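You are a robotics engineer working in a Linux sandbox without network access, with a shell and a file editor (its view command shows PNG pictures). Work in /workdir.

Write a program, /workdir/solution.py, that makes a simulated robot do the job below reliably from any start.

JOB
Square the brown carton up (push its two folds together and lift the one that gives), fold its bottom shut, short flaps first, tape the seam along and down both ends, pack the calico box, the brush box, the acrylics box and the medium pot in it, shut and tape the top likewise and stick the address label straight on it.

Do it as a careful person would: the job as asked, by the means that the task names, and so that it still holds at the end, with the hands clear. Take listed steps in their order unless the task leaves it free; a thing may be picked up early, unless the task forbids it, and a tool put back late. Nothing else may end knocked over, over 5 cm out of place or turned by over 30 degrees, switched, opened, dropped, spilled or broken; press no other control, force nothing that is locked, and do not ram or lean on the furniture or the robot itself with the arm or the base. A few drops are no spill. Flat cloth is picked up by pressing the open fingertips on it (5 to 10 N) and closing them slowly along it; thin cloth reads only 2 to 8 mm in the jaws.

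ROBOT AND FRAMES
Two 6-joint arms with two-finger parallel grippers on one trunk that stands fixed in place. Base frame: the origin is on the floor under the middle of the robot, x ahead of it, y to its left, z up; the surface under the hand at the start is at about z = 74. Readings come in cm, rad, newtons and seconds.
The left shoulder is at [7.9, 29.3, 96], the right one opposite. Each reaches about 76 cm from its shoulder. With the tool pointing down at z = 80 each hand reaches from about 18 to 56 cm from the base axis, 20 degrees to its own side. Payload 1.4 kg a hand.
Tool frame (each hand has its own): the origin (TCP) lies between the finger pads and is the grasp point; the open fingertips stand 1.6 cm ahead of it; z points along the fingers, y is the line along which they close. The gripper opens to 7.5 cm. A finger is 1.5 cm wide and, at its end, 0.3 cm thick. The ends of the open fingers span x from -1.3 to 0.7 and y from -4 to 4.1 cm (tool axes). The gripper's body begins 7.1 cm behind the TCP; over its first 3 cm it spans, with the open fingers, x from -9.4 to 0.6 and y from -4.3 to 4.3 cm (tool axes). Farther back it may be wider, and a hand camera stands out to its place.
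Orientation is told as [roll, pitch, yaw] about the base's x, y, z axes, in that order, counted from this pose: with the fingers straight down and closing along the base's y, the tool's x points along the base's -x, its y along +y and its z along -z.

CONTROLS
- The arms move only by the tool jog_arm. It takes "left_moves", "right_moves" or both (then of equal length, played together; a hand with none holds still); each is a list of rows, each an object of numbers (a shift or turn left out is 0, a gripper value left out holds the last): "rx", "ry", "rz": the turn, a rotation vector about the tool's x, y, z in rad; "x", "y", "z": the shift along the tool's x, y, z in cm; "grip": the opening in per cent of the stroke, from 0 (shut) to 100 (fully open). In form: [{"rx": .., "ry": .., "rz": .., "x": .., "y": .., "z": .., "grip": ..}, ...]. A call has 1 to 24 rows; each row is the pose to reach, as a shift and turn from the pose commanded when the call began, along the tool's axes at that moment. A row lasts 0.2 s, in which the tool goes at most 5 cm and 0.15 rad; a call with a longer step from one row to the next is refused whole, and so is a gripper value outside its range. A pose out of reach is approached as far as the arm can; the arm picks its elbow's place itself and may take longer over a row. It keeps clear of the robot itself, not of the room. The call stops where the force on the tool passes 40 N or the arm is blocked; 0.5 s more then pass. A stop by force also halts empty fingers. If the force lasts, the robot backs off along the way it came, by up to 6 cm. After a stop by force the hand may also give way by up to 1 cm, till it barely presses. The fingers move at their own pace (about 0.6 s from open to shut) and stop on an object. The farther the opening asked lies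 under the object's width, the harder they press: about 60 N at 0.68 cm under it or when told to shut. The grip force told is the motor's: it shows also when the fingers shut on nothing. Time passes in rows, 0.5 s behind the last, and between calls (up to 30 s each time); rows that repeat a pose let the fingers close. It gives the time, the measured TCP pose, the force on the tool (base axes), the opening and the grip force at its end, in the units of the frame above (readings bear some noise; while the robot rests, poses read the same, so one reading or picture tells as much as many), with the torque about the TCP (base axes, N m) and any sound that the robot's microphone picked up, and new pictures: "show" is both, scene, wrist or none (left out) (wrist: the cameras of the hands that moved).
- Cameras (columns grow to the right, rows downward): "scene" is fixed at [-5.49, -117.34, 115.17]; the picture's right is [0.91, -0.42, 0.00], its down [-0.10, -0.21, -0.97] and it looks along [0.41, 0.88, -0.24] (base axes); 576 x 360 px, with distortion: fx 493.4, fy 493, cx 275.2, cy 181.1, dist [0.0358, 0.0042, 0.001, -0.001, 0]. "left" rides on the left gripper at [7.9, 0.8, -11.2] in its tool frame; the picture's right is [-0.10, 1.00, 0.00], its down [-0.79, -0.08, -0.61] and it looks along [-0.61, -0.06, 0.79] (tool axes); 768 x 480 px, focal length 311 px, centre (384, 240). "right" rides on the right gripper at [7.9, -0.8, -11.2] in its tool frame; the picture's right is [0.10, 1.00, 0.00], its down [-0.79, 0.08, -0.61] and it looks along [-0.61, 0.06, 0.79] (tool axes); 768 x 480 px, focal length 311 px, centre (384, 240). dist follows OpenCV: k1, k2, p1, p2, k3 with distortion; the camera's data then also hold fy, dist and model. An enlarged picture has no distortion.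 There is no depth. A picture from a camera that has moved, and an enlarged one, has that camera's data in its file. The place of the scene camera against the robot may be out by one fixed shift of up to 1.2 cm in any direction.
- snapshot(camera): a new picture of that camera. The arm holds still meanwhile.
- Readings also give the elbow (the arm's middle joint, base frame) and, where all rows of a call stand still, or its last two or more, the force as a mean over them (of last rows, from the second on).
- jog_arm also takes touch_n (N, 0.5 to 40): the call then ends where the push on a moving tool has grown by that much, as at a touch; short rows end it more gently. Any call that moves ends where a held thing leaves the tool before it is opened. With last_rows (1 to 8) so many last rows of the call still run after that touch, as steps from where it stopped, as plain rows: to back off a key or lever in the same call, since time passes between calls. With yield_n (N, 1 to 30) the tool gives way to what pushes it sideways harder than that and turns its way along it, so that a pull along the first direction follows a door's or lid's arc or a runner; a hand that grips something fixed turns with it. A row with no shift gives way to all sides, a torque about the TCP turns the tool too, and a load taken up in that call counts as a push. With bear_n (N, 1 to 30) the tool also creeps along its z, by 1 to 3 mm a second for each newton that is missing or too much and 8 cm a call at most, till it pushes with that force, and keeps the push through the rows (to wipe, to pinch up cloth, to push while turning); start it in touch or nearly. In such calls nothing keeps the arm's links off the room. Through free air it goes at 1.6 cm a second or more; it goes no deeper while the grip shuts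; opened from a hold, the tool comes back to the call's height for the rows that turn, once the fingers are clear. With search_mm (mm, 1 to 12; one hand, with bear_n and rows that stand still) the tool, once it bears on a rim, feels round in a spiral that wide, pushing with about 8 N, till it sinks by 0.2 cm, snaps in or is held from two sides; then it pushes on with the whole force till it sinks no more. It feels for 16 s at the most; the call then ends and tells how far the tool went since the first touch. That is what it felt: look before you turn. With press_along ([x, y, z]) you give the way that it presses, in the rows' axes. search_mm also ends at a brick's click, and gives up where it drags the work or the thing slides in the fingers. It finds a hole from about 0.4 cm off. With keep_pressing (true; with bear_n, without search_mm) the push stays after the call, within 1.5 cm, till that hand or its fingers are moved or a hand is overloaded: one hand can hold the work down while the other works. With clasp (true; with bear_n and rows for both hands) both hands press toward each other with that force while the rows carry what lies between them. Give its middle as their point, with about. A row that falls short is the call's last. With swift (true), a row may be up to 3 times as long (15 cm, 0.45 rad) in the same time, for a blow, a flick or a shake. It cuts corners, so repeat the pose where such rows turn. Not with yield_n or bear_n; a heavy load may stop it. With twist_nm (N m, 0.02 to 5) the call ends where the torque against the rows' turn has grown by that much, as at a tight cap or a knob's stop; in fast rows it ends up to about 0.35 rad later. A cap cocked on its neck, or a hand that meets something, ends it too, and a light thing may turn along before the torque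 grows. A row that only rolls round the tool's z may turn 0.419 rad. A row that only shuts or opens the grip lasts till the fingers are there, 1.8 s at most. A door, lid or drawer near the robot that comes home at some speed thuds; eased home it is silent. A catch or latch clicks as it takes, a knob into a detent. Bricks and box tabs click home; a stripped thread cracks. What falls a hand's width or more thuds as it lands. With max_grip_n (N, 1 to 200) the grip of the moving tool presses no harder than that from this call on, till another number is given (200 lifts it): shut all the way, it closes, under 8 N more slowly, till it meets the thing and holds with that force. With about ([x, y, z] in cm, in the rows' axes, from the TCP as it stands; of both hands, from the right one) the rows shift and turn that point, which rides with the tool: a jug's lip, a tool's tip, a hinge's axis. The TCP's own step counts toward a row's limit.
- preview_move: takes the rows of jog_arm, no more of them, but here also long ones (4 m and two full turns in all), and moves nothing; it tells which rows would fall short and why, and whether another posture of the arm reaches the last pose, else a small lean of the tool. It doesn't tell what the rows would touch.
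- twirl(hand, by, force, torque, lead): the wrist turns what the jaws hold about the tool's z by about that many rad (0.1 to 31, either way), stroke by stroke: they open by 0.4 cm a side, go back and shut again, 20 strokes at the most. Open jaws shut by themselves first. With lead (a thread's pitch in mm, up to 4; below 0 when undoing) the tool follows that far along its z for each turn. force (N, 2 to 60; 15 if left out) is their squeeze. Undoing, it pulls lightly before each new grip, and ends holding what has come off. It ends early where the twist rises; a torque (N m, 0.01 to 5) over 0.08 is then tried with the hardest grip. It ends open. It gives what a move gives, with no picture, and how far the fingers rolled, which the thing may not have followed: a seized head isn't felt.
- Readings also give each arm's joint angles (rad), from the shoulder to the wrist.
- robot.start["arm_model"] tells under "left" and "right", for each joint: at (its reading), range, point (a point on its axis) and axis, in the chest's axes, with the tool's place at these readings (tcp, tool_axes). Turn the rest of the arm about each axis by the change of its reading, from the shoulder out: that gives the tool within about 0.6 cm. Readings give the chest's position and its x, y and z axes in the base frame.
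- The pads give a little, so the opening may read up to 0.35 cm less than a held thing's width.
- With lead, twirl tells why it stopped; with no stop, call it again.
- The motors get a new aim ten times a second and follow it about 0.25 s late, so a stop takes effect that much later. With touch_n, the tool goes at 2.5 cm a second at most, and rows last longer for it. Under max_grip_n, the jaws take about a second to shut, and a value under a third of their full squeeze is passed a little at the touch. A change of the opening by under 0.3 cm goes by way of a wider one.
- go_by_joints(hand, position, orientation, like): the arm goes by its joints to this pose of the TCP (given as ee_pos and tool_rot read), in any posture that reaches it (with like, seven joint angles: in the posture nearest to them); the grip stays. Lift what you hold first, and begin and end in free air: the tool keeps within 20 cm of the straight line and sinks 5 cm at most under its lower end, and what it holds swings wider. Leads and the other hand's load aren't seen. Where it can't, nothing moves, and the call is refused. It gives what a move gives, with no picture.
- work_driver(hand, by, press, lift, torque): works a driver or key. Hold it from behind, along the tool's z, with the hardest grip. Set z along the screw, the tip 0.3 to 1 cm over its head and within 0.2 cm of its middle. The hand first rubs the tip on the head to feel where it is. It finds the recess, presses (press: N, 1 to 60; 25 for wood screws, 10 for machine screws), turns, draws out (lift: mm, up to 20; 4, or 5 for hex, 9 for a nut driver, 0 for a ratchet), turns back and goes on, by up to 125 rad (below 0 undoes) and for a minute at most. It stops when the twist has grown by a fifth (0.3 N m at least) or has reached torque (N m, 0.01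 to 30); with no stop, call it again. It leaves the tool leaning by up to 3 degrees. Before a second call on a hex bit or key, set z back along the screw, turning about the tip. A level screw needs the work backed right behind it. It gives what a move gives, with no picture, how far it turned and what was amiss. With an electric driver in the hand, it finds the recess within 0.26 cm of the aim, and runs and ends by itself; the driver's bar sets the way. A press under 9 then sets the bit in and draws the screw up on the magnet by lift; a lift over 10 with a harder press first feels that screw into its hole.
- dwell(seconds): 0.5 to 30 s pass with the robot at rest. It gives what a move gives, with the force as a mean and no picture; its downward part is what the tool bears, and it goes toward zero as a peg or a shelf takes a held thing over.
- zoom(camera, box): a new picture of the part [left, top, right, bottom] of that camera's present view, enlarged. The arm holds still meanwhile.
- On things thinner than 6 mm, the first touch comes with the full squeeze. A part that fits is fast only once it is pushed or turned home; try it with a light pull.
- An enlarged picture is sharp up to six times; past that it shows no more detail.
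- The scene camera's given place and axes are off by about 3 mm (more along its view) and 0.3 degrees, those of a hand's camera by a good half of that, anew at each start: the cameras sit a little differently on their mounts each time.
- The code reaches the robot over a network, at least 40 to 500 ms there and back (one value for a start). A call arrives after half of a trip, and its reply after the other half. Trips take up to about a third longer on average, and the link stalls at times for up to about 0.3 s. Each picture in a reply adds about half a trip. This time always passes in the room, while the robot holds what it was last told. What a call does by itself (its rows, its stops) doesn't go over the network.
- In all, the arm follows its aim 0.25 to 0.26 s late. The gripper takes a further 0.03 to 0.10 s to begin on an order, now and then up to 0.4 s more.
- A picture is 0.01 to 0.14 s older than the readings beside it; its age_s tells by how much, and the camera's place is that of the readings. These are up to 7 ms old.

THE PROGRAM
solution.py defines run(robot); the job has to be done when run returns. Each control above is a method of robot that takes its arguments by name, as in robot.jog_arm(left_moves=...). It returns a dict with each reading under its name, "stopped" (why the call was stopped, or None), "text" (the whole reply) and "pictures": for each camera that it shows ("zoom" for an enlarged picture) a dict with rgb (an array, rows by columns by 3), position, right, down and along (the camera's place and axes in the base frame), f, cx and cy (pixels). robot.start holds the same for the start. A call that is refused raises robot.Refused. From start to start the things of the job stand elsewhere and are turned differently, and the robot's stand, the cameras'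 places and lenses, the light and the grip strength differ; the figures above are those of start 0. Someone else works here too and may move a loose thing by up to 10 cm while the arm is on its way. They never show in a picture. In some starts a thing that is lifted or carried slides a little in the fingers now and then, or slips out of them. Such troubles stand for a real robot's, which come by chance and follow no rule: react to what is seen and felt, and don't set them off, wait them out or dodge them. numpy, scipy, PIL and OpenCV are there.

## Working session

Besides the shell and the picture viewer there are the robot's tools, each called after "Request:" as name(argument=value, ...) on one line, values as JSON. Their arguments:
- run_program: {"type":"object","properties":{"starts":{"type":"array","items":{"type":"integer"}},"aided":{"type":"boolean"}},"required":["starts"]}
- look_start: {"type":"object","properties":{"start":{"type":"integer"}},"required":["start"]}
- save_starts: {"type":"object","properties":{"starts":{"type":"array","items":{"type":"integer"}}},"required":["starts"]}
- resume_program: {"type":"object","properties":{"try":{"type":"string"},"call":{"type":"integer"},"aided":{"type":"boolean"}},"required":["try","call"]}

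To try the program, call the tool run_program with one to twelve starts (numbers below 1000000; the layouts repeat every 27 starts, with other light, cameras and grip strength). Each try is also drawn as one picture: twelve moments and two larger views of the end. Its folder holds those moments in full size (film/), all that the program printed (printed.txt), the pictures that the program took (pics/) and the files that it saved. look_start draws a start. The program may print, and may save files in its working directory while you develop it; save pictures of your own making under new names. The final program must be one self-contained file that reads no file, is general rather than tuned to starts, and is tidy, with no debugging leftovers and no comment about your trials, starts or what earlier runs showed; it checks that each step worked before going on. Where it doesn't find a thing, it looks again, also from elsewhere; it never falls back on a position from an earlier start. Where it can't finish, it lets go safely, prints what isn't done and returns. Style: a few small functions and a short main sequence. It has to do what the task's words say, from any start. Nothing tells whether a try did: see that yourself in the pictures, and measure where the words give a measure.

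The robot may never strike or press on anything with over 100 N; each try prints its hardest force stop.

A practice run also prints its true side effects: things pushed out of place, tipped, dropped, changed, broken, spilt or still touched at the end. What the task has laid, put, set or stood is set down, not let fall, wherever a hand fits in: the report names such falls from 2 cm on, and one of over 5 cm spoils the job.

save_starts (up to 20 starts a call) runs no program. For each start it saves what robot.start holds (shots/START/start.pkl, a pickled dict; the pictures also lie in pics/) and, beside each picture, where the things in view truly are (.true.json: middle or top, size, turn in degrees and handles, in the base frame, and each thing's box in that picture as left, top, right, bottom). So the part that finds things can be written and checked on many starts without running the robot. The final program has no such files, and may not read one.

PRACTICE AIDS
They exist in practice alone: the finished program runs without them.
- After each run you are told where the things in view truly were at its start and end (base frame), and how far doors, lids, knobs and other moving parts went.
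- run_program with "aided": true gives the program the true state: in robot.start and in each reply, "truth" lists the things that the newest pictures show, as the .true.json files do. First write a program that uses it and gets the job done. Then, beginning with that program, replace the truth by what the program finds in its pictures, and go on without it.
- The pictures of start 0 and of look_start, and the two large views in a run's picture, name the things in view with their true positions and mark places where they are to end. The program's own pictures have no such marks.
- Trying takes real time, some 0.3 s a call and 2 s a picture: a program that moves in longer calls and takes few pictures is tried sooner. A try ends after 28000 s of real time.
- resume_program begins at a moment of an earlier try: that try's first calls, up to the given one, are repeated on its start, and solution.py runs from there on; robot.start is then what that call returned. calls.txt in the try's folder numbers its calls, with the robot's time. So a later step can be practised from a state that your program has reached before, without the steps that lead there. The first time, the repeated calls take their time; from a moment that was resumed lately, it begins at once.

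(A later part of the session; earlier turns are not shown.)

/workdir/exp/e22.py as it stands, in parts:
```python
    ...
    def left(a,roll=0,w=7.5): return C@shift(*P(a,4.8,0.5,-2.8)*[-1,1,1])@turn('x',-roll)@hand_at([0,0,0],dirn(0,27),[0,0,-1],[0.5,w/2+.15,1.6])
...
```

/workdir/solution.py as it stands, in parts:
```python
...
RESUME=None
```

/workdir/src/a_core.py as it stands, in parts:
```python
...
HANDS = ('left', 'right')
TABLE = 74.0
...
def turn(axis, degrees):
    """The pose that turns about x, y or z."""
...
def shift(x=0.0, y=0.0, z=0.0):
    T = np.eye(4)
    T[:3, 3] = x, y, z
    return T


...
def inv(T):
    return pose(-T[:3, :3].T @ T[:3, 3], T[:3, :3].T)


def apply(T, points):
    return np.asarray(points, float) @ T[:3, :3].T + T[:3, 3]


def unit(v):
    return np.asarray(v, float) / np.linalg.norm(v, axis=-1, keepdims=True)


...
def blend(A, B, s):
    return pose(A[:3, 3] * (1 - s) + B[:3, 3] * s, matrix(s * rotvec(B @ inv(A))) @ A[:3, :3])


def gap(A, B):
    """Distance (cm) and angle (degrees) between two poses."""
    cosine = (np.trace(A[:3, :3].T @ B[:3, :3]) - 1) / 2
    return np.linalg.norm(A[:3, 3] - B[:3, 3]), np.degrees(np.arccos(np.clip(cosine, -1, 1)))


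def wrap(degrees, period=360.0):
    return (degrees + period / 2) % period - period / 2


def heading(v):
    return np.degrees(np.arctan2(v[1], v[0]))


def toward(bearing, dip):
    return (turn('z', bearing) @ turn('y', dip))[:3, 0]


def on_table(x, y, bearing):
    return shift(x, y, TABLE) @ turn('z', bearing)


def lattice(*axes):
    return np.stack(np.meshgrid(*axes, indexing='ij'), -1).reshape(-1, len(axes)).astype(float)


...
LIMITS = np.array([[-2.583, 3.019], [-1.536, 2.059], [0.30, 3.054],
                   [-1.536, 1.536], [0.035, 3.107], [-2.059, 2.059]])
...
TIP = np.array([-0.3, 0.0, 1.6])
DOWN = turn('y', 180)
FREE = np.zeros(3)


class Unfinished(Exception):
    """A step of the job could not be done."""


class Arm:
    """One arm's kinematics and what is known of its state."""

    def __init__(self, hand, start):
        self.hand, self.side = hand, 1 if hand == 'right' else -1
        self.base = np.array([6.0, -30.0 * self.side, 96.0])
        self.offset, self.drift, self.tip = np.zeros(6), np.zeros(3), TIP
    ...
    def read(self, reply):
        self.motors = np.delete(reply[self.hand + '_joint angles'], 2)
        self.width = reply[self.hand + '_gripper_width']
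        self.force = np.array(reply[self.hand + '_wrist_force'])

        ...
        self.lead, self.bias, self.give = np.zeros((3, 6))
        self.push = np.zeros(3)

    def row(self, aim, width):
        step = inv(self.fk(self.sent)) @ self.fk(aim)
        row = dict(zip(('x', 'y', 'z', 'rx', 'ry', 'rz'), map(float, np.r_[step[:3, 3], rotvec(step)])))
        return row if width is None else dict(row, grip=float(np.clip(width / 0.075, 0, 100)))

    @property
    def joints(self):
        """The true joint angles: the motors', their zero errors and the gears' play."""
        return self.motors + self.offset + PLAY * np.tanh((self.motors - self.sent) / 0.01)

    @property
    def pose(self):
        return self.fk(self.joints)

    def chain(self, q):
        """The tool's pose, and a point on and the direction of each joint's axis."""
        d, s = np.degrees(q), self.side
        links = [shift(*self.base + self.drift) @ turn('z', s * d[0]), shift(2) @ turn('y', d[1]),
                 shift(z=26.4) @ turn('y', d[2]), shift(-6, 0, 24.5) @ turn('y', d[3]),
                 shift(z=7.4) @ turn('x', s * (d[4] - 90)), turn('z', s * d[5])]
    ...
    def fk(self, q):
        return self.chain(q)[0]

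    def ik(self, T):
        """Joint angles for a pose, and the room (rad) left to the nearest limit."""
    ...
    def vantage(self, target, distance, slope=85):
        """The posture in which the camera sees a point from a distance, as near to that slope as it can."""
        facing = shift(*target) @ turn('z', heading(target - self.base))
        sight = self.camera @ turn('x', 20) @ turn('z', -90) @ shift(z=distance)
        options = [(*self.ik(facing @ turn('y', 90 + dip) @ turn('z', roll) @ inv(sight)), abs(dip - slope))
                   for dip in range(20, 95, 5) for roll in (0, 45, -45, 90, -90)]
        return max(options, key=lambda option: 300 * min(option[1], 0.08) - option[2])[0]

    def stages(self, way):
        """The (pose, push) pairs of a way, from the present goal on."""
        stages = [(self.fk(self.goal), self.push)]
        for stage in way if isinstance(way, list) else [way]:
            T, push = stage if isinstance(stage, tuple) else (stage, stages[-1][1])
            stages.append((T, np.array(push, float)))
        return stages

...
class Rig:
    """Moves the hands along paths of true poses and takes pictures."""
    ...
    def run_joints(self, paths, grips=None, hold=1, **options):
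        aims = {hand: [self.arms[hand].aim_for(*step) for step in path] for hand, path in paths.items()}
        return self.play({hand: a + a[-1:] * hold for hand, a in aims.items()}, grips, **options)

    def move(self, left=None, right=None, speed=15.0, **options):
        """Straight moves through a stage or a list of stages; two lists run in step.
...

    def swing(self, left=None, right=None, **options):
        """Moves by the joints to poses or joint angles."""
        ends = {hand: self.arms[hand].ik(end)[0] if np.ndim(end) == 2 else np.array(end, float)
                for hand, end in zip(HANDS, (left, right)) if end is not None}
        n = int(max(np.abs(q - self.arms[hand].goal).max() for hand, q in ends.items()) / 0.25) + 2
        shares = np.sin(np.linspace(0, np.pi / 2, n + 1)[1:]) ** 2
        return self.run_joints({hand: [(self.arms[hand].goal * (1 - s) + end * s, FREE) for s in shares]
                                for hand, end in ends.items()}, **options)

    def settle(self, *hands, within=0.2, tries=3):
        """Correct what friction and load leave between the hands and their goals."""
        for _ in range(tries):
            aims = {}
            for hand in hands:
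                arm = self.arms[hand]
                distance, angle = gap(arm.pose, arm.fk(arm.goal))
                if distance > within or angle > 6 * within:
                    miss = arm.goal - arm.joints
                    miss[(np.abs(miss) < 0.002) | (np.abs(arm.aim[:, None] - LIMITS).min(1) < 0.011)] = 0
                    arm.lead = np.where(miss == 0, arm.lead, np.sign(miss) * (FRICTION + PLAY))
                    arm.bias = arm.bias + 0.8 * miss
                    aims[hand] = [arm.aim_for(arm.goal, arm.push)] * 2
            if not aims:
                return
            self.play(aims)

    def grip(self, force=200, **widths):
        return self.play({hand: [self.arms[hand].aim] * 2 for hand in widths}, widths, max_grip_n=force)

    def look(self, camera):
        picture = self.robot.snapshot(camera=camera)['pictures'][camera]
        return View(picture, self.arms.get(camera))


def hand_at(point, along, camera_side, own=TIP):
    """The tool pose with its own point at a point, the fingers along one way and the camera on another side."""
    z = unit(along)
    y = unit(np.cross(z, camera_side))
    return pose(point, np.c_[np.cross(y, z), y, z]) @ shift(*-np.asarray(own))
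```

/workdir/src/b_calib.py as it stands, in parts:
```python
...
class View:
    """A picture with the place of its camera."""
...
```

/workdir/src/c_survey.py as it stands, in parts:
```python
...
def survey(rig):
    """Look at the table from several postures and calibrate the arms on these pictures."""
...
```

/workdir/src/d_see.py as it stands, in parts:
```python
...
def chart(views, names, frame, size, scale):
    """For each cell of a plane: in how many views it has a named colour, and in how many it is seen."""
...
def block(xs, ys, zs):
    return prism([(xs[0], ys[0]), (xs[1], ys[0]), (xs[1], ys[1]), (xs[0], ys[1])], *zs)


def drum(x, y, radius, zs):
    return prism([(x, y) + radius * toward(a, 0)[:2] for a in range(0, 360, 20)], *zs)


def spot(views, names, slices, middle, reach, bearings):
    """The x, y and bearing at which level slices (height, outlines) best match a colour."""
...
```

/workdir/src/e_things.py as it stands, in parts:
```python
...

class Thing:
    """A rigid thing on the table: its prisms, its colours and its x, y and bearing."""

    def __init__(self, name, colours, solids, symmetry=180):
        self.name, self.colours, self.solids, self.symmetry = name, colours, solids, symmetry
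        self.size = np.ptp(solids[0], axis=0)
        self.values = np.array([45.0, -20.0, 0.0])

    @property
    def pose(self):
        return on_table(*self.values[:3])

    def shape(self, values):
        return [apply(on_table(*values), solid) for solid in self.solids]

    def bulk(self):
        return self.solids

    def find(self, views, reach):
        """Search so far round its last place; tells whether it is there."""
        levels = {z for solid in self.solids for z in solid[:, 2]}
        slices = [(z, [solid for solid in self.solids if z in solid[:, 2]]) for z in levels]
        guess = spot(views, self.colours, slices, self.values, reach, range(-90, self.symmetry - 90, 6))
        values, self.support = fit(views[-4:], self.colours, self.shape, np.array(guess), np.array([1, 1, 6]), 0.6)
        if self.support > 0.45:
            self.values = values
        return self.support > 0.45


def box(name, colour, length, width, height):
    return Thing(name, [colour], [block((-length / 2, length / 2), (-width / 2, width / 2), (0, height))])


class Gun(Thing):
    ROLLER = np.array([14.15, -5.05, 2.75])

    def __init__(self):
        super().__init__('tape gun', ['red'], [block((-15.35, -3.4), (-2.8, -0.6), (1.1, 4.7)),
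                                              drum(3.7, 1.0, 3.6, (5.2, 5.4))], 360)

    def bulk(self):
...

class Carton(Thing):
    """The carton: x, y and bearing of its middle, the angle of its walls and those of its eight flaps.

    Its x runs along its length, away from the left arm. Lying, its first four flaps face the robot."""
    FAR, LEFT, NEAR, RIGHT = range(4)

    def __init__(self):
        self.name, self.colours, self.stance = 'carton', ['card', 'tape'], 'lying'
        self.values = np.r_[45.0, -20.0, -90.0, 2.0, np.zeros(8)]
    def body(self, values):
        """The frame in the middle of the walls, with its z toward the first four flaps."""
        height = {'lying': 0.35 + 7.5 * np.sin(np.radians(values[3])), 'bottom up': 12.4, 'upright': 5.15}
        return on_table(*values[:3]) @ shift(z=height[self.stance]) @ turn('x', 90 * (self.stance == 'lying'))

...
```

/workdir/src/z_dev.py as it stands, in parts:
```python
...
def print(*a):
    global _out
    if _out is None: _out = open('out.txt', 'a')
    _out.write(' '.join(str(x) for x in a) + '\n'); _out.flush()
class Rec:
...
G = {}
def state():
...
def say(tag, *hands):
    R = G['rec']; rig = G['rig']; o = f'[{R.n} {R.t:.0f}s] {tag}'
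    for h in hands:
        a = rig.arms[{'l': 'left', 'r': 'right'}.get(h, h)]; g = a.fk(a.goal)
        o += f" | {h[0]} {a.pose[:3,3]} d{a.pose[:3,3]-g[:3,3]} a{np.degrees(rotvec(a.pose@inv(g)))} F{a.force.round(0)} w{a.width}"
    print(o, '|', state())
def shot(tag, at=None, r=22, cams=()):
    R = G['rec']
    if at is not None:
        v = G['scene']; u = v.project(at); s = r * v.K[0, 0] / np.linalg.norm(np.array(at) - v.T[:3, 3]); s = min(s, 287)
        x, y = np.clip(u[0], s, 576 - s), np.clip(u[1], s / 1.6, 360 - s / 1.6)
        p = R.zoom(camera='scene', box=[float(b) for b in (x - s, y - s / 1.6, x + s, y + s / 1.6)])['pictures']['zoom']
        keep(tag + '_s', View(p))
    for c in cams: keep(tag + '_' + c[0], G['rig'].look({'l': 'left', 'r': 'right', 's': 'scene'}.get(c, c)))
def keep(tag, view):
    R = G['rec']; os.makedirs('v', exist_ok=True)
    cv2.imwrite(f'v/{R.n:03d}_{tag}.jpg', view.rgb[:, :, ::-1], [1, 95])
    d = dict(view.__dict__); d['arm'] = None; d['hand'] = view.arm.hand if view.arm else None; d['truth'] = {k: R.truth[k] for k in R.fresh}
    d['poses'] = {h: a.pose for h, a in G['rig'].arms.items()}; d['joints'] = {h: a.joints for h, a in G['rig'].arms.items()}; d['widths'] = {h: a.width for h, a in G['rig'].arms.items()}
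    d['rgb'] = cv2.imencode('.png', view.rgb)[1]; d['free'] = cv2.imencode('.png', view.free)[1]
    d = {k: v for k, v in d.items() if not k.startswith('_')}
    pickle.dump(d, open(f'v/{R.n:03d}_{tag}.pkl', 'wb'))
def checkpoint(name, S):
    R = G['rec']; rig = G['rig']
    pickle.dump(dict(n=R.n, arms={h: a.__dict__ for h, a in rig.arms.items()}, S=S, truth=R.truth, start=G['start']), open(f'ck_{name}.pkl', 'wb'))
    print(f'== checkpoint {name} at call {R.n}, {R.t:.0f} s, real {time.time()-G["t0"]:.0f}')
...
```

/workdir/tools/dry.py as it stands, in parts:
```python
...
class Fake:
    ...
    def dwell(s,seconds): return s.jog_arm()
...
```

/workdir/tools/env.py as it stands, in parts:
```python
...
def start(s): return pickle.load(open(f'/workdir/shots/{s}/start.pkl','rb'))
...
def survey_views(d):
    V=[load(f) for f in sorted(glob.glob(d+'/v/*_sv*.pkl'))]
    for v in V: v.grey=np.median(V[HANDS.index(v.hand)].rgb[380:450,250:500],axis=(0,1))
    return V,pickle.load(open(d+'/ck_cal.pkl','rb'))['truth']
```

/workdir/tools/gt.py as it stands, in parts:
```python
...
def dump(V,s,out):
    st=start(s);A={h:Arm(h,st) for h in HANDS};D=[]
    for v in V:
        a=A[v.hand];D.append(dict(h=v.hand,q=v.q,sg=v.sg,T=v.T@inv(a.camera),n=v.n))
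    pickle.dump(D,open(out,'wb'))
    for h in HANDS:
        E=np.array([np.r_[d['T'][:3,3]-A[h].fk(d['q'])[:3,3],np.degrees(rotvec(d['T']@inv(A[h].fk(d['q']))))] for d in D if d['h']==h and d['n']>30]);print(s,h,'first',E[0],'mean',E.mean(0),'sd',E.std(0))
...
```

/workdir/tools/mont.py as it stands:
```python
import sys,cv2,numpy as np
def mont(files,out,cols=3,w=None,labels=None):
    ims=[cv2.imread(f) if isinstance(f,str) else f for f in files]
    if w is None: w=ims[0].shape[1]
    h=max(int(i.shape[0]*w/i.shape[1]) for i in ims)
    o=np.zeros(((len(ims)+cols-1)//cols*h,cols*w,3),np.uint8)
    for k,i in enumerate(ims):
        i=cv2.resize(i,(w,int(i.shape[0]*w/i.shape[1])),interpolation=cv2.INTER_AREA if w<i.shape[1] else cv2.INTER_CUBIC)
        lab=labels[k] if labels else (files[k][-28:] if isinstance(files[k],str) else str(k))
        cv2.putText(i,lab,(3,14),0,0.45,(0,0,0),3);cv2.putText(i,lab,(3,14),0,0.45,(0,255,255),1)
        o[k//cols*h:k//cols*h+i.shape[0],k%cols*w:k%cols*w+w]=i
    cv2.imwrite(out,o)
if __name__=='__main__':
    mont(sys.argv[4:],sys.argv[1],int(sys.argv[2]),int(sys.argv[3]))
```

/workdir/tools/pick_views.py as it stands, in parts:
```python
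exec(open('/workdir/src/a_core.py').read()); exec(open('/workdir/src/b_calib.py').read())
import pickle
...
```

```bash
cd /workdir && cp -r src tmp/src_bak1 && python3 - <<'E'
import re
p='src/a_core.py'; s=open(p).read()
s=s.replace('''FREE = np.zeros(3)

''','''FREE = np.zeros(3)
UP = np.array([0.0, 0.0, 1.0])
PARK = {'left': [0.1, -0.35, 1.85, 1.2, 1.57, 0], 'right': [-0.45, -0.35, 1.85, 1.2, 1.57, 0]}


def hull(width):
    """Points on the outside of a hand with its jaws so far open."""
    finger = [[x, width / 2 + y, z] for back, y, z in ((-1, 0.3, 1.6), (-2.9, 0.8, -2), (-6, 1.4, -4.5), (-9.4, 2.1, -7))
              for x in (back, 0.6)]
    return np.r_[finger, np.multiply(finger, [1, -1, 1]), lattice((-9.4, -4.4, 0.6), (-4.4, 0, 4.4), (-7.1, -10)),
                 lattice((5, 9.6), (-1.9, 1.9), (-10.4, -12.9))]

''')
s=s.replace('''    def stages(self, way):''','''    def within_reach(self, T):
        """A pose, leaned outward about the fingertips as far as the reach demands."""
        tip = apply(T, TIP)
        outward = shift(*tip) @ turn('z', heading(tip - self.base))
        options = [outward @ turn('y', -lean) @ inv(outward) @ T for lean in range(0, 50, 3)]
        return max(options, key=lambda option: min(self.ik(option)[1], 0.15))

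    def posture(self, end):
        """The joint angles nearest to a pose, or to other joint angles, within the limits."""
        return np.clip(self.ik(end)[0] if np.ndim(end) == 2 else end, *LIMITS.T + self.offset)

    def route(self, end, over):
        """Postures that take the hand up to a height over the table, across and down to an end."""
        def raised(q, share=1.0):
            rise = TABLE + over - apply(self.fk(q), hull(self.width))[:, 2].min()
            return self.posture(shift(z=share * rise) @ self.fk(q)) if share * rise > 0 else q
        end, shares = self.posture(end), (0, 0.2, 0.4, 0.7)
        return np.array([raised(self.goal, s) for s in shares] + [raised(q) for q in np.linspace(self.goal, end, 7)]
                        + [raised(end, s) for s in shares[::-1]])

    def stages(self, way):''')
s=s.replace("return self.posture(shift(z=share * rise) @ self.fk(q)) if share * rise > 0 else q","return self.posture(shift(z=share * rise) @ self.fk(q)) if share * rise > 0 else q")
a=s.index("    def swing(self"); b=s.index("    def settle(self")
s=s[:a]+'''    def swing(self, left=None, right=None, over=0.0, **options):
        """Moves by the joints to poses or joint angles, keeping so high over the table on the way."""
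        routes = {hand: self.arms[hand].route(end, over) for hand, end in zip(HANDS, (left, right)) if end is not None}
        gone = {hand: np.r_[0, np.abs(np.diff(route, axis=0)).max(1).cumsum()] for hand, route in routes.items()}
        shares = np.sin(np.linspace(0, np.pi / 2, int(max(g[-1] for g in gone.values()) / 0.2) + 3)[1:]) ** 2
        paths = {hand: np.transpose([np.interp(shares * gone[hand][-1], gone[hand], joint) for joint in route.T])
                 for hand, route in routes.items()}
        for hand in paths:
            self.arms[hand].bias = np.zeros(6)
        return self.run_joints({hand: [(q, FREE) for q in path] for hand, path in paths.items()}, **options)

'''+s[b:]
open(p,'w').write(s)

p='src/e_things.py'; s=open(p).read()
a=s.index("class Thing:"); b=s.index("class Carton(")
s=s[:a]+'''class Thing:
    """A rigid thing on the table: the prisms that show its colours, and its x, y and bearing."""
    weight, grip_force = 1.0, 30

    def __init__(self, name, colours, solids, symmetry=180, values=(45, -15, 0)):
        self.name, self.colours, self.solids, self.symmetry = name, colours, solids, symmetry
        self.size = np.r_[np.ptp(solids[0], axis=0)[:2], solids[0][:, 2].max()]
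        self.values = np.array(values, float)

    @property
    def pose(self):
        return on_table(*self.values[:3])

    def shape(self, values):
        return [apply(on_table(*values), solid) for solid in self.solids]

    def bulk(self):
        return self.solids

    def foot(self):
        return np.concatenate([lattice(*np.linspace(s.min(0), s.max(0), 7).T[:2], [0]) for s in self.bulk()])

    def distance(self, points):
        local = apply(inv(self.pose), points)
        return min(np.maximum(s.min(0) - 9 * UP - local, local - s.max(0)).max(-1).min() for s in self.bulk())

    def grasp(self, bearing=0, along=0, lean=0, side=0):
        tips = shift(along, 0, max(self.size[2] - 2.7, 0.6))
        return tips @ turn('z', bearing) @ turn('x', side) @ turn('y', lean) @ DOWN @ shift(*-TIP)

    def grasps(self, upright=False):
        """Tool poses in the thing's frame, each with how awkward it is."""
        slack = min(self.size[0] / 2 - 2.2, 5) * (not upright)
        options = itertools.product(range(0, 360, max(self.symmetry, 20)), {slack * k / 2 for k in range(-2, 3)},
                                    *([[0], [0]] if upright else [range(-30, 31, 10), (0, -12, 12)]))
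        return [(abs(along) / 2.5 + abs(lean) / 15 + abs(side) / 5, self.grasp(bearing, along, lean, side))
                for bearing, along, lean, side in options]

    def find(self, views, reach):
        """Search so far round its last place; tells whether it is there."""
        levels = {z for solid in self.solids for z in solid[:, 2]}
        slices = [(z, [solid for solid in self.solids if z in solid[:, 2]]) for z in levels]
        bearings = self.values[2] + wrap(np.arange(0, self.symmetry, 6), self.symmetry)
        guess = np.array(spot(views, self.colours, slices, self.values, reach, bearings))
        return self.accept(*fit(views[-4:], self.colours, self.shape, guess, np.array([1, 1, 6]), 0.6))

    def accept(self, values, support):
        if support > 0.45:
            self.values = values
        return support > 0.45


class Gun(Thing):
    ROLLER = np.array([14.15, -5.05, 2.75])
    weight, grip_force = 4.0, 200

    def __init__(self):
        super().__init__('tape gun', ['red'], [block((-15.35, -3.4), (-2.8, -0.6), (1.1, 4.7)),
                                              drum(3.7, 1.0, 3.6, (5.2, 5.4))], 360, (55, -45, 0))

    def bulk(self):
        return [self.solids[0], drum(3.7, 1.0, 5.3, (0, 5.8)), block((6, 15.4), (-6.3, -1), (0, 5.4))]

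    def grasp(self, bearing=0, along=0, lean=0, side=0):
        return shift(along - 5.5, -1.7, 2.8) @ turn('y', -lean) @ turn('z', bearing) @ DOWN

    def grasps(self, upright=False):
        return [(abs(along) + abs(lean - 30) / 15, self.grasp(0, along, lean))
                for along in (-0.5, -2, -4) for lean in range(20, 51, 5)]


class Label(Thing):
    def __init__(self):
        super().__init__('address label', ['white'], [block((-4.5, 4.5), (-3, 3), (7.42, 7.52))])

    def bulk(self):
        return self.solids + [block((-2.1, 9.7), (-6, 6), (0, 7.5))]


'''+s[b:]
a=s.index("    def bulk(self):\n        return [apply(inv(self.pose)")
s=s[:a]+'''    def bulk(self):
        return [np.concatenate(self.shape(np.r_[0, 0, 0, self.values[3:]]))]

    def find(self, views, reach, walls=0.1, flaps=0.1):
        """Search round its last place, with walls and flaps so many degrees in doubt."""
        spread = np.r_[1.5, 1.5, 6, min(walls, 10), np.full(4, flaps), np.full(4, min(flaps, 6))]
        bearings, fits = self.values[2] + np.arange(-3, 3.1, 0.4) * min(reach, 15), []
        for angle in np.unique(np.clip(self.values[3] + 15 * np.arange(-(walls // 15), walls // 15 + 1), 2, 120)):
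            form = np.r_[0, 0, 0, angle, self.values[4:]]
            corners = np.concatenate(self.shape(form)) - TABLE * UP
            top = corners[:, 2].max() if self.stance == 'lying' else self.rim
            slices = [(z, [corners[np.abs(corners[:, 2] - z) < 1.6]]) for z in (0.3, top)]
            guess = np.r_[spot(views, self.colours, slices, self.values, reach, bearings), form[3:]]
            fits.append(fit(views[-4:], self.colours, self.shape, guess, spread, 1.5))
        return self.accept(*max(fits, key=lambda found: found[1]))


def goods():
    return [Thing('calico box', ['cream', 'white'], [block((-8.5, 8.5), (-2, 2), (3.5, 3.6))]),
            Thing('brush box', ['red'], [block((-8.25, 8.25), (-1.5, 1.5), (0, 2))]),
            Thing('acrylics box', ['blue'], [block((-5, 5), (-2.6, 2.6), (0, 3.4))]),
            Thing('medium pot', ['green'], [drum(0, 0, 2.2, (0, 3.8))], 6)]
'''
s=s.replace("return [np.concatenate(self.shape(np.r_[0, 0, 0, self.values[3:]]))]","return [np.concatenate(self.shape(np.r_[0, 0, 0, self.values[3:]])) - TABLE * UP]")
s=s.replace('''    def shape(self, values):
        across,''','''    @property
    def rim(self):
        """The height of the long flaps' upper hinges."""
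        return self.body(self.values)[2, 3] - TABLE + 4.8

    def shape(self, values):
        across,''')
open(p,'w').write(s)
E
cat > src/f_bench.py <<'E'


# ---------------------------------------------------------------- the bench: looking, finding room and carrying

class Bench:
    """The things on the table, and where there is room between them."""
    CORNER = np.array([0, -90, TABLE])

    def __init__(self, rig):
        views = survey(rig)
        self.rig, self.carton, self.gun, self.label, self.goods = rig, Carton(), Gun(), Label(), goods()
        self.things = [self.carton, self.gun, self.label] + self.goods
        for thing in [thing for thing in self.things if not thing.find(views, 50)]:
            self.locate(thing)
        votes, seen = chart(views, ['table'], shift(*self.CORNER), (100, 150), 1)
        self.bare = np.uint8(votes > 0.3 * seen + 0.2)
        for thing in self.things:
            cells = (apply(thing.pose, thing.foot()) - self.CORNER)[:, :2]
            cv2.fillConvexPoly(self.bare, cv2.convexHull(cells.round().astype(np.int32)), 1)
        self.bare = cv2.morphologyEx(cv2.medianBlur(self.bare, 3), cv2.MORPH_CLOSE, np.ones((7, 7)))

    def travel(self, left=None, right=None, **options):
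        """Take the hands over all things to poses or postures."""
        top = max(solid[:, 2].max() for thing in self.things for solid in thing.bulk())
        return self.rig.swing(left, right, over=top + 2.5, **options)

    def visit(self, arm, end, width=None):
        """Take one hand somewhere, and the other out of its way."""
        return self.travel(**{**PARK, arm.hand: end}, hold=3, grips={} if width is None else {arm.hand: width})

    def locate(self, thing, **doubt):
        """Look at a thing; where it is not seen, look again from elsewhere."""
        target = thing.pose[:3, 3] + UP * thing.bulk()[0][:, 2].max() * 0.7
        near, far = sorted(self.rig.arms.values(), key=lambda arm: np.linalg.norm(arm.base - target))
        views = []
        for arm, distance, slope, reach in ((near, 34, 65, 12), (far, 40, 50, 20), (near, 46, 40, 50)):
            self.visit(arm, arm.vantage(target, distance, slope))
            views.append(self.rig.look(arm.hand))
            if thing.find(views, reach, **doubt):
                return thing.pose
        raise Unfinished(f'the {thing.name} is not to be found')

    def clearance(self, points, *ignored):
        return min(thing.distance(points) for thing in self.things if thing not in ignored)

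    def places(self, thing, wish, turns, others, margin=2.5):
        """Places on the bare table that keep clear of others, the nearest to the wished one first."""
        steps = np.arange(-30, 31, 1.5)
        changes, foot = lattice(steps, steps, turns), thing.foot()
        for values in wish + changes[np.argsort(np.linalg.norm(changes * [1, 1, 0.15], axis=1))]:
            points = apply(on_table(*values), foot)
            columns, rows = np.clip((points - self.CORNER)[:, :2].round(), 0, [99, 149]).astype(int).T
            if self.bare[rows, columns].mean() > 0.9 and all(other.distance(points) > margin for other in others):
                yield values

    def holds(self, thing, T, arms, upright=False):
        """The arms and grasps that can take a thing at a pose, best first, each with how awkward it is."""
        options = []
        for arm, (cost, grasp) in itertools.product(arms, thing.grasps(upright)):
            if reaches(arm, T @ grasp):
                room = self.clearance(apply(T @ grasp, hull(thing.size[1] + 1.6)), thing)
                cost += 4 * max(0.8 - room, 0) + 0.2 * abs(arm.ik(T @ grasp)[0][5])
                options.append((cost, arm, grasp))
        return sorted(options, key=lambda option: option[0])

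    def plan(self, thing, places):
        """An arm and a grasp that take a thing to one of the first places."""
        options = self.holds(thing, thing.pose, self.rig.arms.values())
        options = [option for option in options if option[0] < options[0][0] + 2.5][:30]
        for place in itertools.islice(places, 400):
            for _, arm, grasp in options:
                T = on_table(*place) @ grasp
                if reaches(arm, T) and self.clearance(apply(T, hull(thing.size[1] + 1.6)), thing) > 1:
                    return arm, grasp, place
        raise Unfinished(f'the {thing.name} cannot be moved to a free place')


def reaches(arm, T):
    return arm.ik(T)[1] > 0.03 and arm.ik(shift(z=4) @ T)[1] > -0.05


def has(arm, thing):
    return abs(arm.width - thing.size[1] + 0.1) < 0.6


def take(bench, thing, arm, grasp):
    """Grip a thing after a last look at it; tells whether the hand has it."""
    rig, hand, expected = bench.rig, arm.hand, thing.pose
    bench.visit(arm, expected @ grasp @ shift(z=-9), 7.5)
    if not thing.find([rig.look(hand)], 4) or np.any(np.greater(gap(expected, thing.pose), (2, 12))):
        return False
    rig.move(**{hand: thing.pose @ grasp @ shift(z=-4)}, grips={hand: thing.size[1] + 1.6}, hold=2)
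    rig.settle(hand, tries=2)
    rig.move(**{hand: thing.pose @ grasp}, speed=7)
    rig.grip(thing.grip_force, **{hand: 0})
    arm.weight, arm.weight_at = thing.weight, apply(inv(grasp), thing.solids[-1].mean(0))
    return has(arm, thing)


def let_go(rig, arm, width):
    arm.weight, arm.tip = 0.0, TIP
    rig.move(**{arm.hand: arm.fk(arm.goal)}, grips={arm.hand: [0, 0, width, width]}, hold=4)


def carry(bench, thing, places):
    """Carry a thing, as low as the others allow, to the first of some places that a hand can serve."""
    rig = bench.rig
    for _ in range(5):
        arm, grasp, place = bench.plan(thing, places())
        T, load = on_table(*place) @ grasp, np.r_[apply(inv(grasp), thing.foot()), hull(thing.size[1])]
        if take(bench, thing, arm, grasp):
            for lift in (3, 4.8, 9.5, 20):
                over = apply(grasp, hull(0))[:, 2].min() + lift
                if all(bench.clearance(apply(arm.fk(q), load), thing) > 0.9 for q in arm.route(T, over)[5:-5]):
                    break
            rig.swing(**{arm.hand: shift(z=1.5) @ T}, over=over)
        if arm.weight and has(arm, thing):
            rig.move(**{arm.hand: shift(z=-0.2) @ T}, speed=5)
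            let_go(rig, arm, thing.size[1] + 2)
            thing.values = place
            return
        let_go(rig, arm, 7.5)
        bench.locate(thing)
    raise Unfinished(f'the {thing.name} could not be carried')
E
cat > src/g_square.py <<'E'


# ---------------------------------------------------------------- squaring the carton up

def make_room(bench):
    """Choose where the carton is to be squared and where it is to stand, and move the goods out of the way."""
    fixtures = [bench.gun, bench.label]
    flat, now = (Thing('room', [], [block((-22.5, 19), (-12.3, 12.3), (0, 9))], values=bench.carton.values[:3])
                 for _ in range(2))
    stand = Thing('room', [], [block((-13, 17), (-12.3, 12.3), (0, 9))])
    flat.values = next(bench.places(flat, (46, -21, -76), range(-48, 13, 6), fixtures, 3.5), flat.values)
    stand.values = next(bench.places(stand, (45, -17, -43), [0], [bench.label], 2), None)
    if stand.values is None:
        raise Unfinished('there is no room to work')
    for thing in bench.goods:
        if min(room.distance(apply(thing.pose, thing.foot())) for room in (now, flat, stand)) < 0.5:
            others = [other for other in bench.things if other is not thing] + [now, flat, stand]
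            wish = np.r_[thing.values[:2] + 8 * unit(bench.rig.left.base[:2] - thing.values[:2]), thing.values[2]]
            carry(bench, thing, lambda: bench.places(thing, wish, range(-90, 91, 15), others))
    return flat.values, stand.values


def at_fold(arm, C, x, z, squeeze=0.0, lift=0.0):
    """Shut fingertips beside a fold of the flat carton, and their push."""
    tilt = 0.45 if arm.hand == 'left' else 0.1
    T = C @ hand_at([x + 0.3 * arm.side, 0, z], [tilt, 0.25, -1], [0, -1, 0])
    return arm.within_reach(T), C[:3, :3] @ [-arm.side * squeeze, 0, lift]


def at_folds(rig, *stages, **options):
    """Both hands through stages of (carton's pose, distance from its fold, height, squeeze, lift)."""
    return rig.move(*([at_fold(arm, C, arm.side * (18.5 + off), *rest) for C, off, *rest in stages]
                      for arm in rig.arms.values()), **options)


def slide_flat(bench, place):
    """Slide the flat carton between the fingertips to a place."""
    rig, carton = bench.rig, bench.carton
    C, goal = carton.pose, on_table(*place)
    bench.travel(*(at_fold(arm, C, arm.side * 20.3, 4)[0] for arm in rig.arms.values()), grips=dict(left=0, right=0))
    at_folds(rig, (C, 1.8, 0.3, 0, -1), (C, 0, 0.3, 0, -1), (C, 0, 0.3, 6, -1), speed=6); say('folds','l','r')
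    at_folds(rig, *((blend(C, goal, s), 0, 0.3, 6, -1) for s in np.linspace(0, 1, 5)), speed=6); say('slid','l','r')
    at_folds(rig, (goal, 0, 0.3), (goal, 1, 1), (goal, 1.5, 4), speed=6)
    carton.values[:3] = place


def push_folds(bench):
    """Push the two folds together, and lift the right one as it gives."""
    rig, C = bench.rig, bench.carton.pose
    bench.travel(*(at_fold(arm, C, arm.side * 20, 4)[0] for arm in rig.arms.values()), grips=dict(left=0, right=0))
    at_folds(rig, (C, 1, 1), speed=6)
    rig.settle(*HANDS, tries=1)
    at_folds(rig, (C, 1, 0.3, 0, -1), (C, 0, 0.3, 2, -1), speed=5); say('touch','l','r')

    def follow(*steps):
        stop, push = [], []
        for angle, force in steps:
            fold = np.array([22, 0, 0]) + 15 * toward(0, -angle)
            stop.append(at_fold(rig.left, C, -18.5, 0.3, 0.6 * force, -12))
            push.append(at_fold(rig.right, C, fold[0] - 18.5, fold[2] - 0.25, *force * unit(fold)[::2] * [1, -1]))
        return rig.move(stop, push, speed=5)
    follow((2, 2), (2, 20)); say('20N','l','r')
    follow((2, 24), (6, 24)); say('6','l','r')
    follow((12, 23), (20, 20)); say('20','l','r'); shot('20',apply(C,[0,0,6]),28)
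    follow((30, 16), (45, 11)); say('45','l','r')
    follow((60, 8), (75, 7)); say('75','l','r'); shot('75',apply(C,[0,0,6]),28)
    follow((60, 5), (45, 3), (30, 0)); say('back','l','r')
    rig.move([at_fold(rig.left, C, -18.5, 0.3), at_fold(rig.left, C, -20, 5)],
             [at_fold(rig.right, C, 19, 7), at_fold(rig.right, C, 21, 10)])
    bench.carton.values[3] = 25


def set_walls(bench, seconds):
    """Pin the carton down by a flap and hold its walls far past square, so that they spring back to square."""
    rig, carton = bench.rig, bench.carton
    angle = carton.values[3]
    B = carton.pose @ shift(-7.5 * np.cos(np.radians(angle)))

    def pin(y, z):
        return B @ hand_at([1, y, z], [0.6, 0.9, -0.8], [-1, 0, 0])

    def wall(a, r=12):
        point = apply(shift(11.3, -4, 0.35) @ turn('y', -a), [r, 0, -0.6])
        return B @ hand_at(np.maximum(point, [-20, -20, 2]), [-0.7, 0.5, -0.5], [0, -1, 0])
    bench.travel(pin(-15, 3), wall(angle - 20, 18 if angle < 60 else 12), grips=dict(left=0, right=0))
    rig.move([pin(-9.3, 2.5), pin(-9.3, 1), (pin(-9.3, 1), -12 * UP)], speed=8); say('pin','l')
    rig.move(right=[wall(a) for a in np.linspace(angle - 20, 145, 14)], speed=8); say('over','l','r'); shot('over',apply(B,[0,0,6]),28)
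    rig.robot.dwell(seconds=seconds)
    rig.move(right=[wall(a) for a in np.linspace(145, 60, 9)], speed=10); say('back','l','r')
    rig.move([(pin(-9.3, 1), FREE), pin(-10, 3), pin(-15, 4)], speed=8)
    carton.values[:4] = *apply(B, [0, 0, 0])[:2], carton.values[2], 90


def square_up(bench, place):
    carton = bench.carton
    for _ in range(3):
        if np.all(np.less(gap(bench.locate(carton), on_table(*place)), (3, 8))):
            break
        slide_flat(bench, place)
    checkpoint('slid')
    for _ in range(3):
        push_folds(bench)
        bench.locate(carton, walls=30)
        if carton.values[3] > 12:
            break
    else:
        raise Unfinished('the carton did not open')
    checkpoint('open')
    for _ in range(4):
        set_walls(bench, 10)
        bench.locate(carton, walls=60, flaps=3)
        if carton.values[3] > 86:
            return
    raise Unfinished('the carton did not stay square')
E
python3 - <<'E'
p='/workdir/src/z_dev.py'; s=open(p).read()
a=s.index("def checkpoint(")
s=s[:a]+'''class _P(pickle.Pickler):
    def persistent_id(s, o):
        if o is G['rig']: return 'rig'
        if isinstance(o, type) and globals().get(o.__name__) is o and o.__module__ == Thing.__module__: return o.__name__
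class _U(pickle.Unpickler):
    def persistent_load(s, k): return G.get('rig') if k == 'rig' else globals()[k]
def checkpoint(name):
    import io
    R = G['rec']; rig = G['rig']; b = io.BytesIO(); _P(b).dump(G['S'])
    pickle.dump(dict(n=R.n, arms={h: a.__dict__ for h, a in rig.arms.items()}, S=b.getvalue(), truth=R.truth, start=G['start'], name=name), open(f'ck_{name}.pkl', 'wb'))
    print(f'== checkpoint {name} at call {R.n}, {R.t:.0f} s, real {time.time()-G["t0"]:.0f}')
def true_values(th):
    R = G['rec']; T = R.truth; k = {'tape gun': 'red tape gun', 'carton': 'brown carton'}.get(th.name, th.name)
    if th.name != 'carton':
        if k not in R.fresh: return None
        return np.r_[T[k]['centre'][:2], th.values[2] + wrap(T[k]['yaw'] + 90 * ('label' in k) - th.values[2], th.symmetry)]
    for a, b in (('left wall', 'right wall'),):
        if a in R.fresh and b in R.fresh:
            p, q = np.array(T[a]['centre']), np.array(T[b]['centre'])
            return np.r_[(p + q)[:2] / 2, heading(q - p), T[a]['now']]
def _hook(cls):
    f = cls.find
    def find(th, views, reach, **k):
        if G.get('dry'): return True
        t = time.process_time(); ok = f(th, views, reach, **k); tv = true_values(th)
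        if len(views) < 8: views[-1].info = th.name, th.values.copy(), getattr(th, 'stance', ''), ok; keep('f' + th.name[:3], views[-1])
        print(f"[{G['rec'].n}] find {th.name} {'' if ok else 'FAILED'} s{G['support']:.2f} {th.values[:8 if k.get('flaps') else 4].round(1).tolist()}", '' if tv is None else f'err {(th.values[:len(tv)] - tv).round(1).tolist()}', state().split(' W ')[-1] if k.get('flaps') else '', f'{time.process_time()-t:.1f}s')
        return ok
    cls.find = find
_hook(Thing); _hook(Carton)
def _accept(th, values, support, f=Thing.accept): G['support'] = support; return f(th, values, support)
Thing.accept = _accept
def _has(arm, th, f=has): return True if G.get('dry') else f(arm, th)
has = _has
def run(robot):
    import io, glob
    G['t0'] = time.time(); cv2.setNumThreads(1); ck = None
    if RESUME:
        cks = [pickle.load(open(f, 'rb')) for f in glob.glob(RESUME)]
        ck = min(cks, key=lambda c: sum(np.abs(c['arms'][h]['motors'] - np.delete(robot.start[h + '_joint angles'], 2)).sum() for h in HANDS) + abs(c['start']['pictures']['scene']['f'] - robot.start.get('pictures', {}).get('scene', c['start']['pictures']['scene'])['f']))
    G['rec'] = R = Rec(robot, ck['n'] if ck else 0)
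    G['start'] = R.start = ck['start'] if ck else robot.start
    G['rig'] = rig = Rig(R); G['scene'] = View(R.start['pictures']['scene']); G['S'] = {}
    if ck:
        for h, d in ck['arms'].items(): rig.arms[h].__dict__.update(d)
        R.truth = {**ck['truth'], **R.truth}; G['S'] = _U(io.BytesIO(ck['S'])).load(); G['from'] = ck['name']
    try:
        experiment(rig, G['S'])
    except Exception:
        print(traceback.format_exc()[-700:])
    print(f'end {R.n} calls {R.t:.0f} s real {time.time()-G["t0"]:.0f} cpu {time.process_time():.0f}')
    pickle.dump(R.log, open('log.pkl', 'wb'))
'''
open(p,'w').write(s)
E
cat > exp/m1.py <<'E'
def experiment(rig,S):
    S['bench']=b=Bench(rig); cv2.imwrite('bare.png',b.bare*255); checkpoint('cal')
    S['flat'],S['stand']=make_room(b); print(S['flat'],S['stand']); checkpoint('room')
    square_up(b,S['flat']); checkpoint('square')
E
cat > tools/t_plan.py <<'E'
# offline: Bench from saved survey views; plan the room
exec(open('/workdir/tools/env.py').read())
import time
ims=[]
for d in sorted(glob.glob('runs/059_*')):
    V,T=survey_views(d); ck=pickle.load(open(d+'/ck_cal.pkl','rb'))
    class R: start=ck['start']
    rig=Rig(R); survey=lambda r:V
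    for h in HANDS: rig.arms[h].__dict__.update(ck['arms'][h])
    Bench.locate=lambda s,t:print('locate',t.name)
    t0=time.process_time(); b=Bench(rig); o=d[14:]+f' {time.process_time()-t0:.1f}s '
    k=3; im=cv2.resize(cv2.cvtColor(b.bare.T[::-1,::-1]*100+155,8),None,fx=k,fy=k,interpolation=0)
    def dr(th,c,v=None):
        for s in th.bulk():
            P=apply(on_table(*(th.values[:3] if v is None else v)),s); cv2.polylines(im,[cv2.convexHull((np.c_[59.5-P[:,1],99.5-P[:,0]]*k).astype(np.int32))],True,c,1)
    for th in b.things: dr(th,(0,0,0))
    def carry(bench,th,places):
        global o
        t0=time.process_time(); arm,g,p=bench.plan(th,places()); th.values=p; dr(th,(0,0,255)); o+=f'{th.name[:3]} {arm.hand} {g[0,3]:.0f} lean {np.degrees(np.arccos(-g[2,2])):.0f} {time.process_time()-t0:.1f}s; '
    try:
        f,s=make_room(b); dr(b.carton,(255,0,0),f); dr(Thing('',[],[block((-11.3,11.3),(-7.8,7.8),(0,1))]),(0,160,0),s); print(o,f,s)
    except Unfinished as e: print(o,e)
    ims.append(im)
mont(ims,'tmp/a.png',4)
E
python3 tools/t_plan.py
```

```text
0 4.4s cal left -0 lean 0 4.3s;  [ 46.  -19.5 -76. ] [ 45. -17. -43.]
1 4.2s cal right -0 lean 0 0.7s;  [ 46. -21. -76.] [ 45. -17. -43.]
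10 4.2s cal left 2 lean 10 2.4s; bru left -0 lean 0 3.5s;  [ 46. -21. -70.] [ 45. -17. -43.]
14 5.1s cal right -5 lean 0 1.1s;  [ 46. -21. -76.] [ 45. -17. -43.]
17 3.8s cal right -0 lean 0 0.7s;  [ 47.5 -21.  -64. ] [ 45. -17. -43.]
19 2.9s cal left -1 lean 30 5.0s; bru left -0 lean 0 0.2s;  [ 44.5 -19.5 -76. ] [ 45. -17. -43.]
21 3.7s cal right -0 lean 0 0.9s; bru left 0 lean 0 1.3s;  [ 46. -21. -70.] [ 45. -17. -43.]
26 3.1s cal left -0 lean 0 2.0s;  [ 46.  -22.5 -70. ] [ 45. -17. -43.]
4 3.7s cal right -0 lean 0 2.2s; bru left -0 lean 0 2.1s;  [ 46. -21. -70.] [ 45. -17. -43.]
6 3.8s cal left -1 lean 10 7.3s; bru left -0 lean 0 0.2s;  [ 49. -21. -82.] [ 48. -17. -43.]
```

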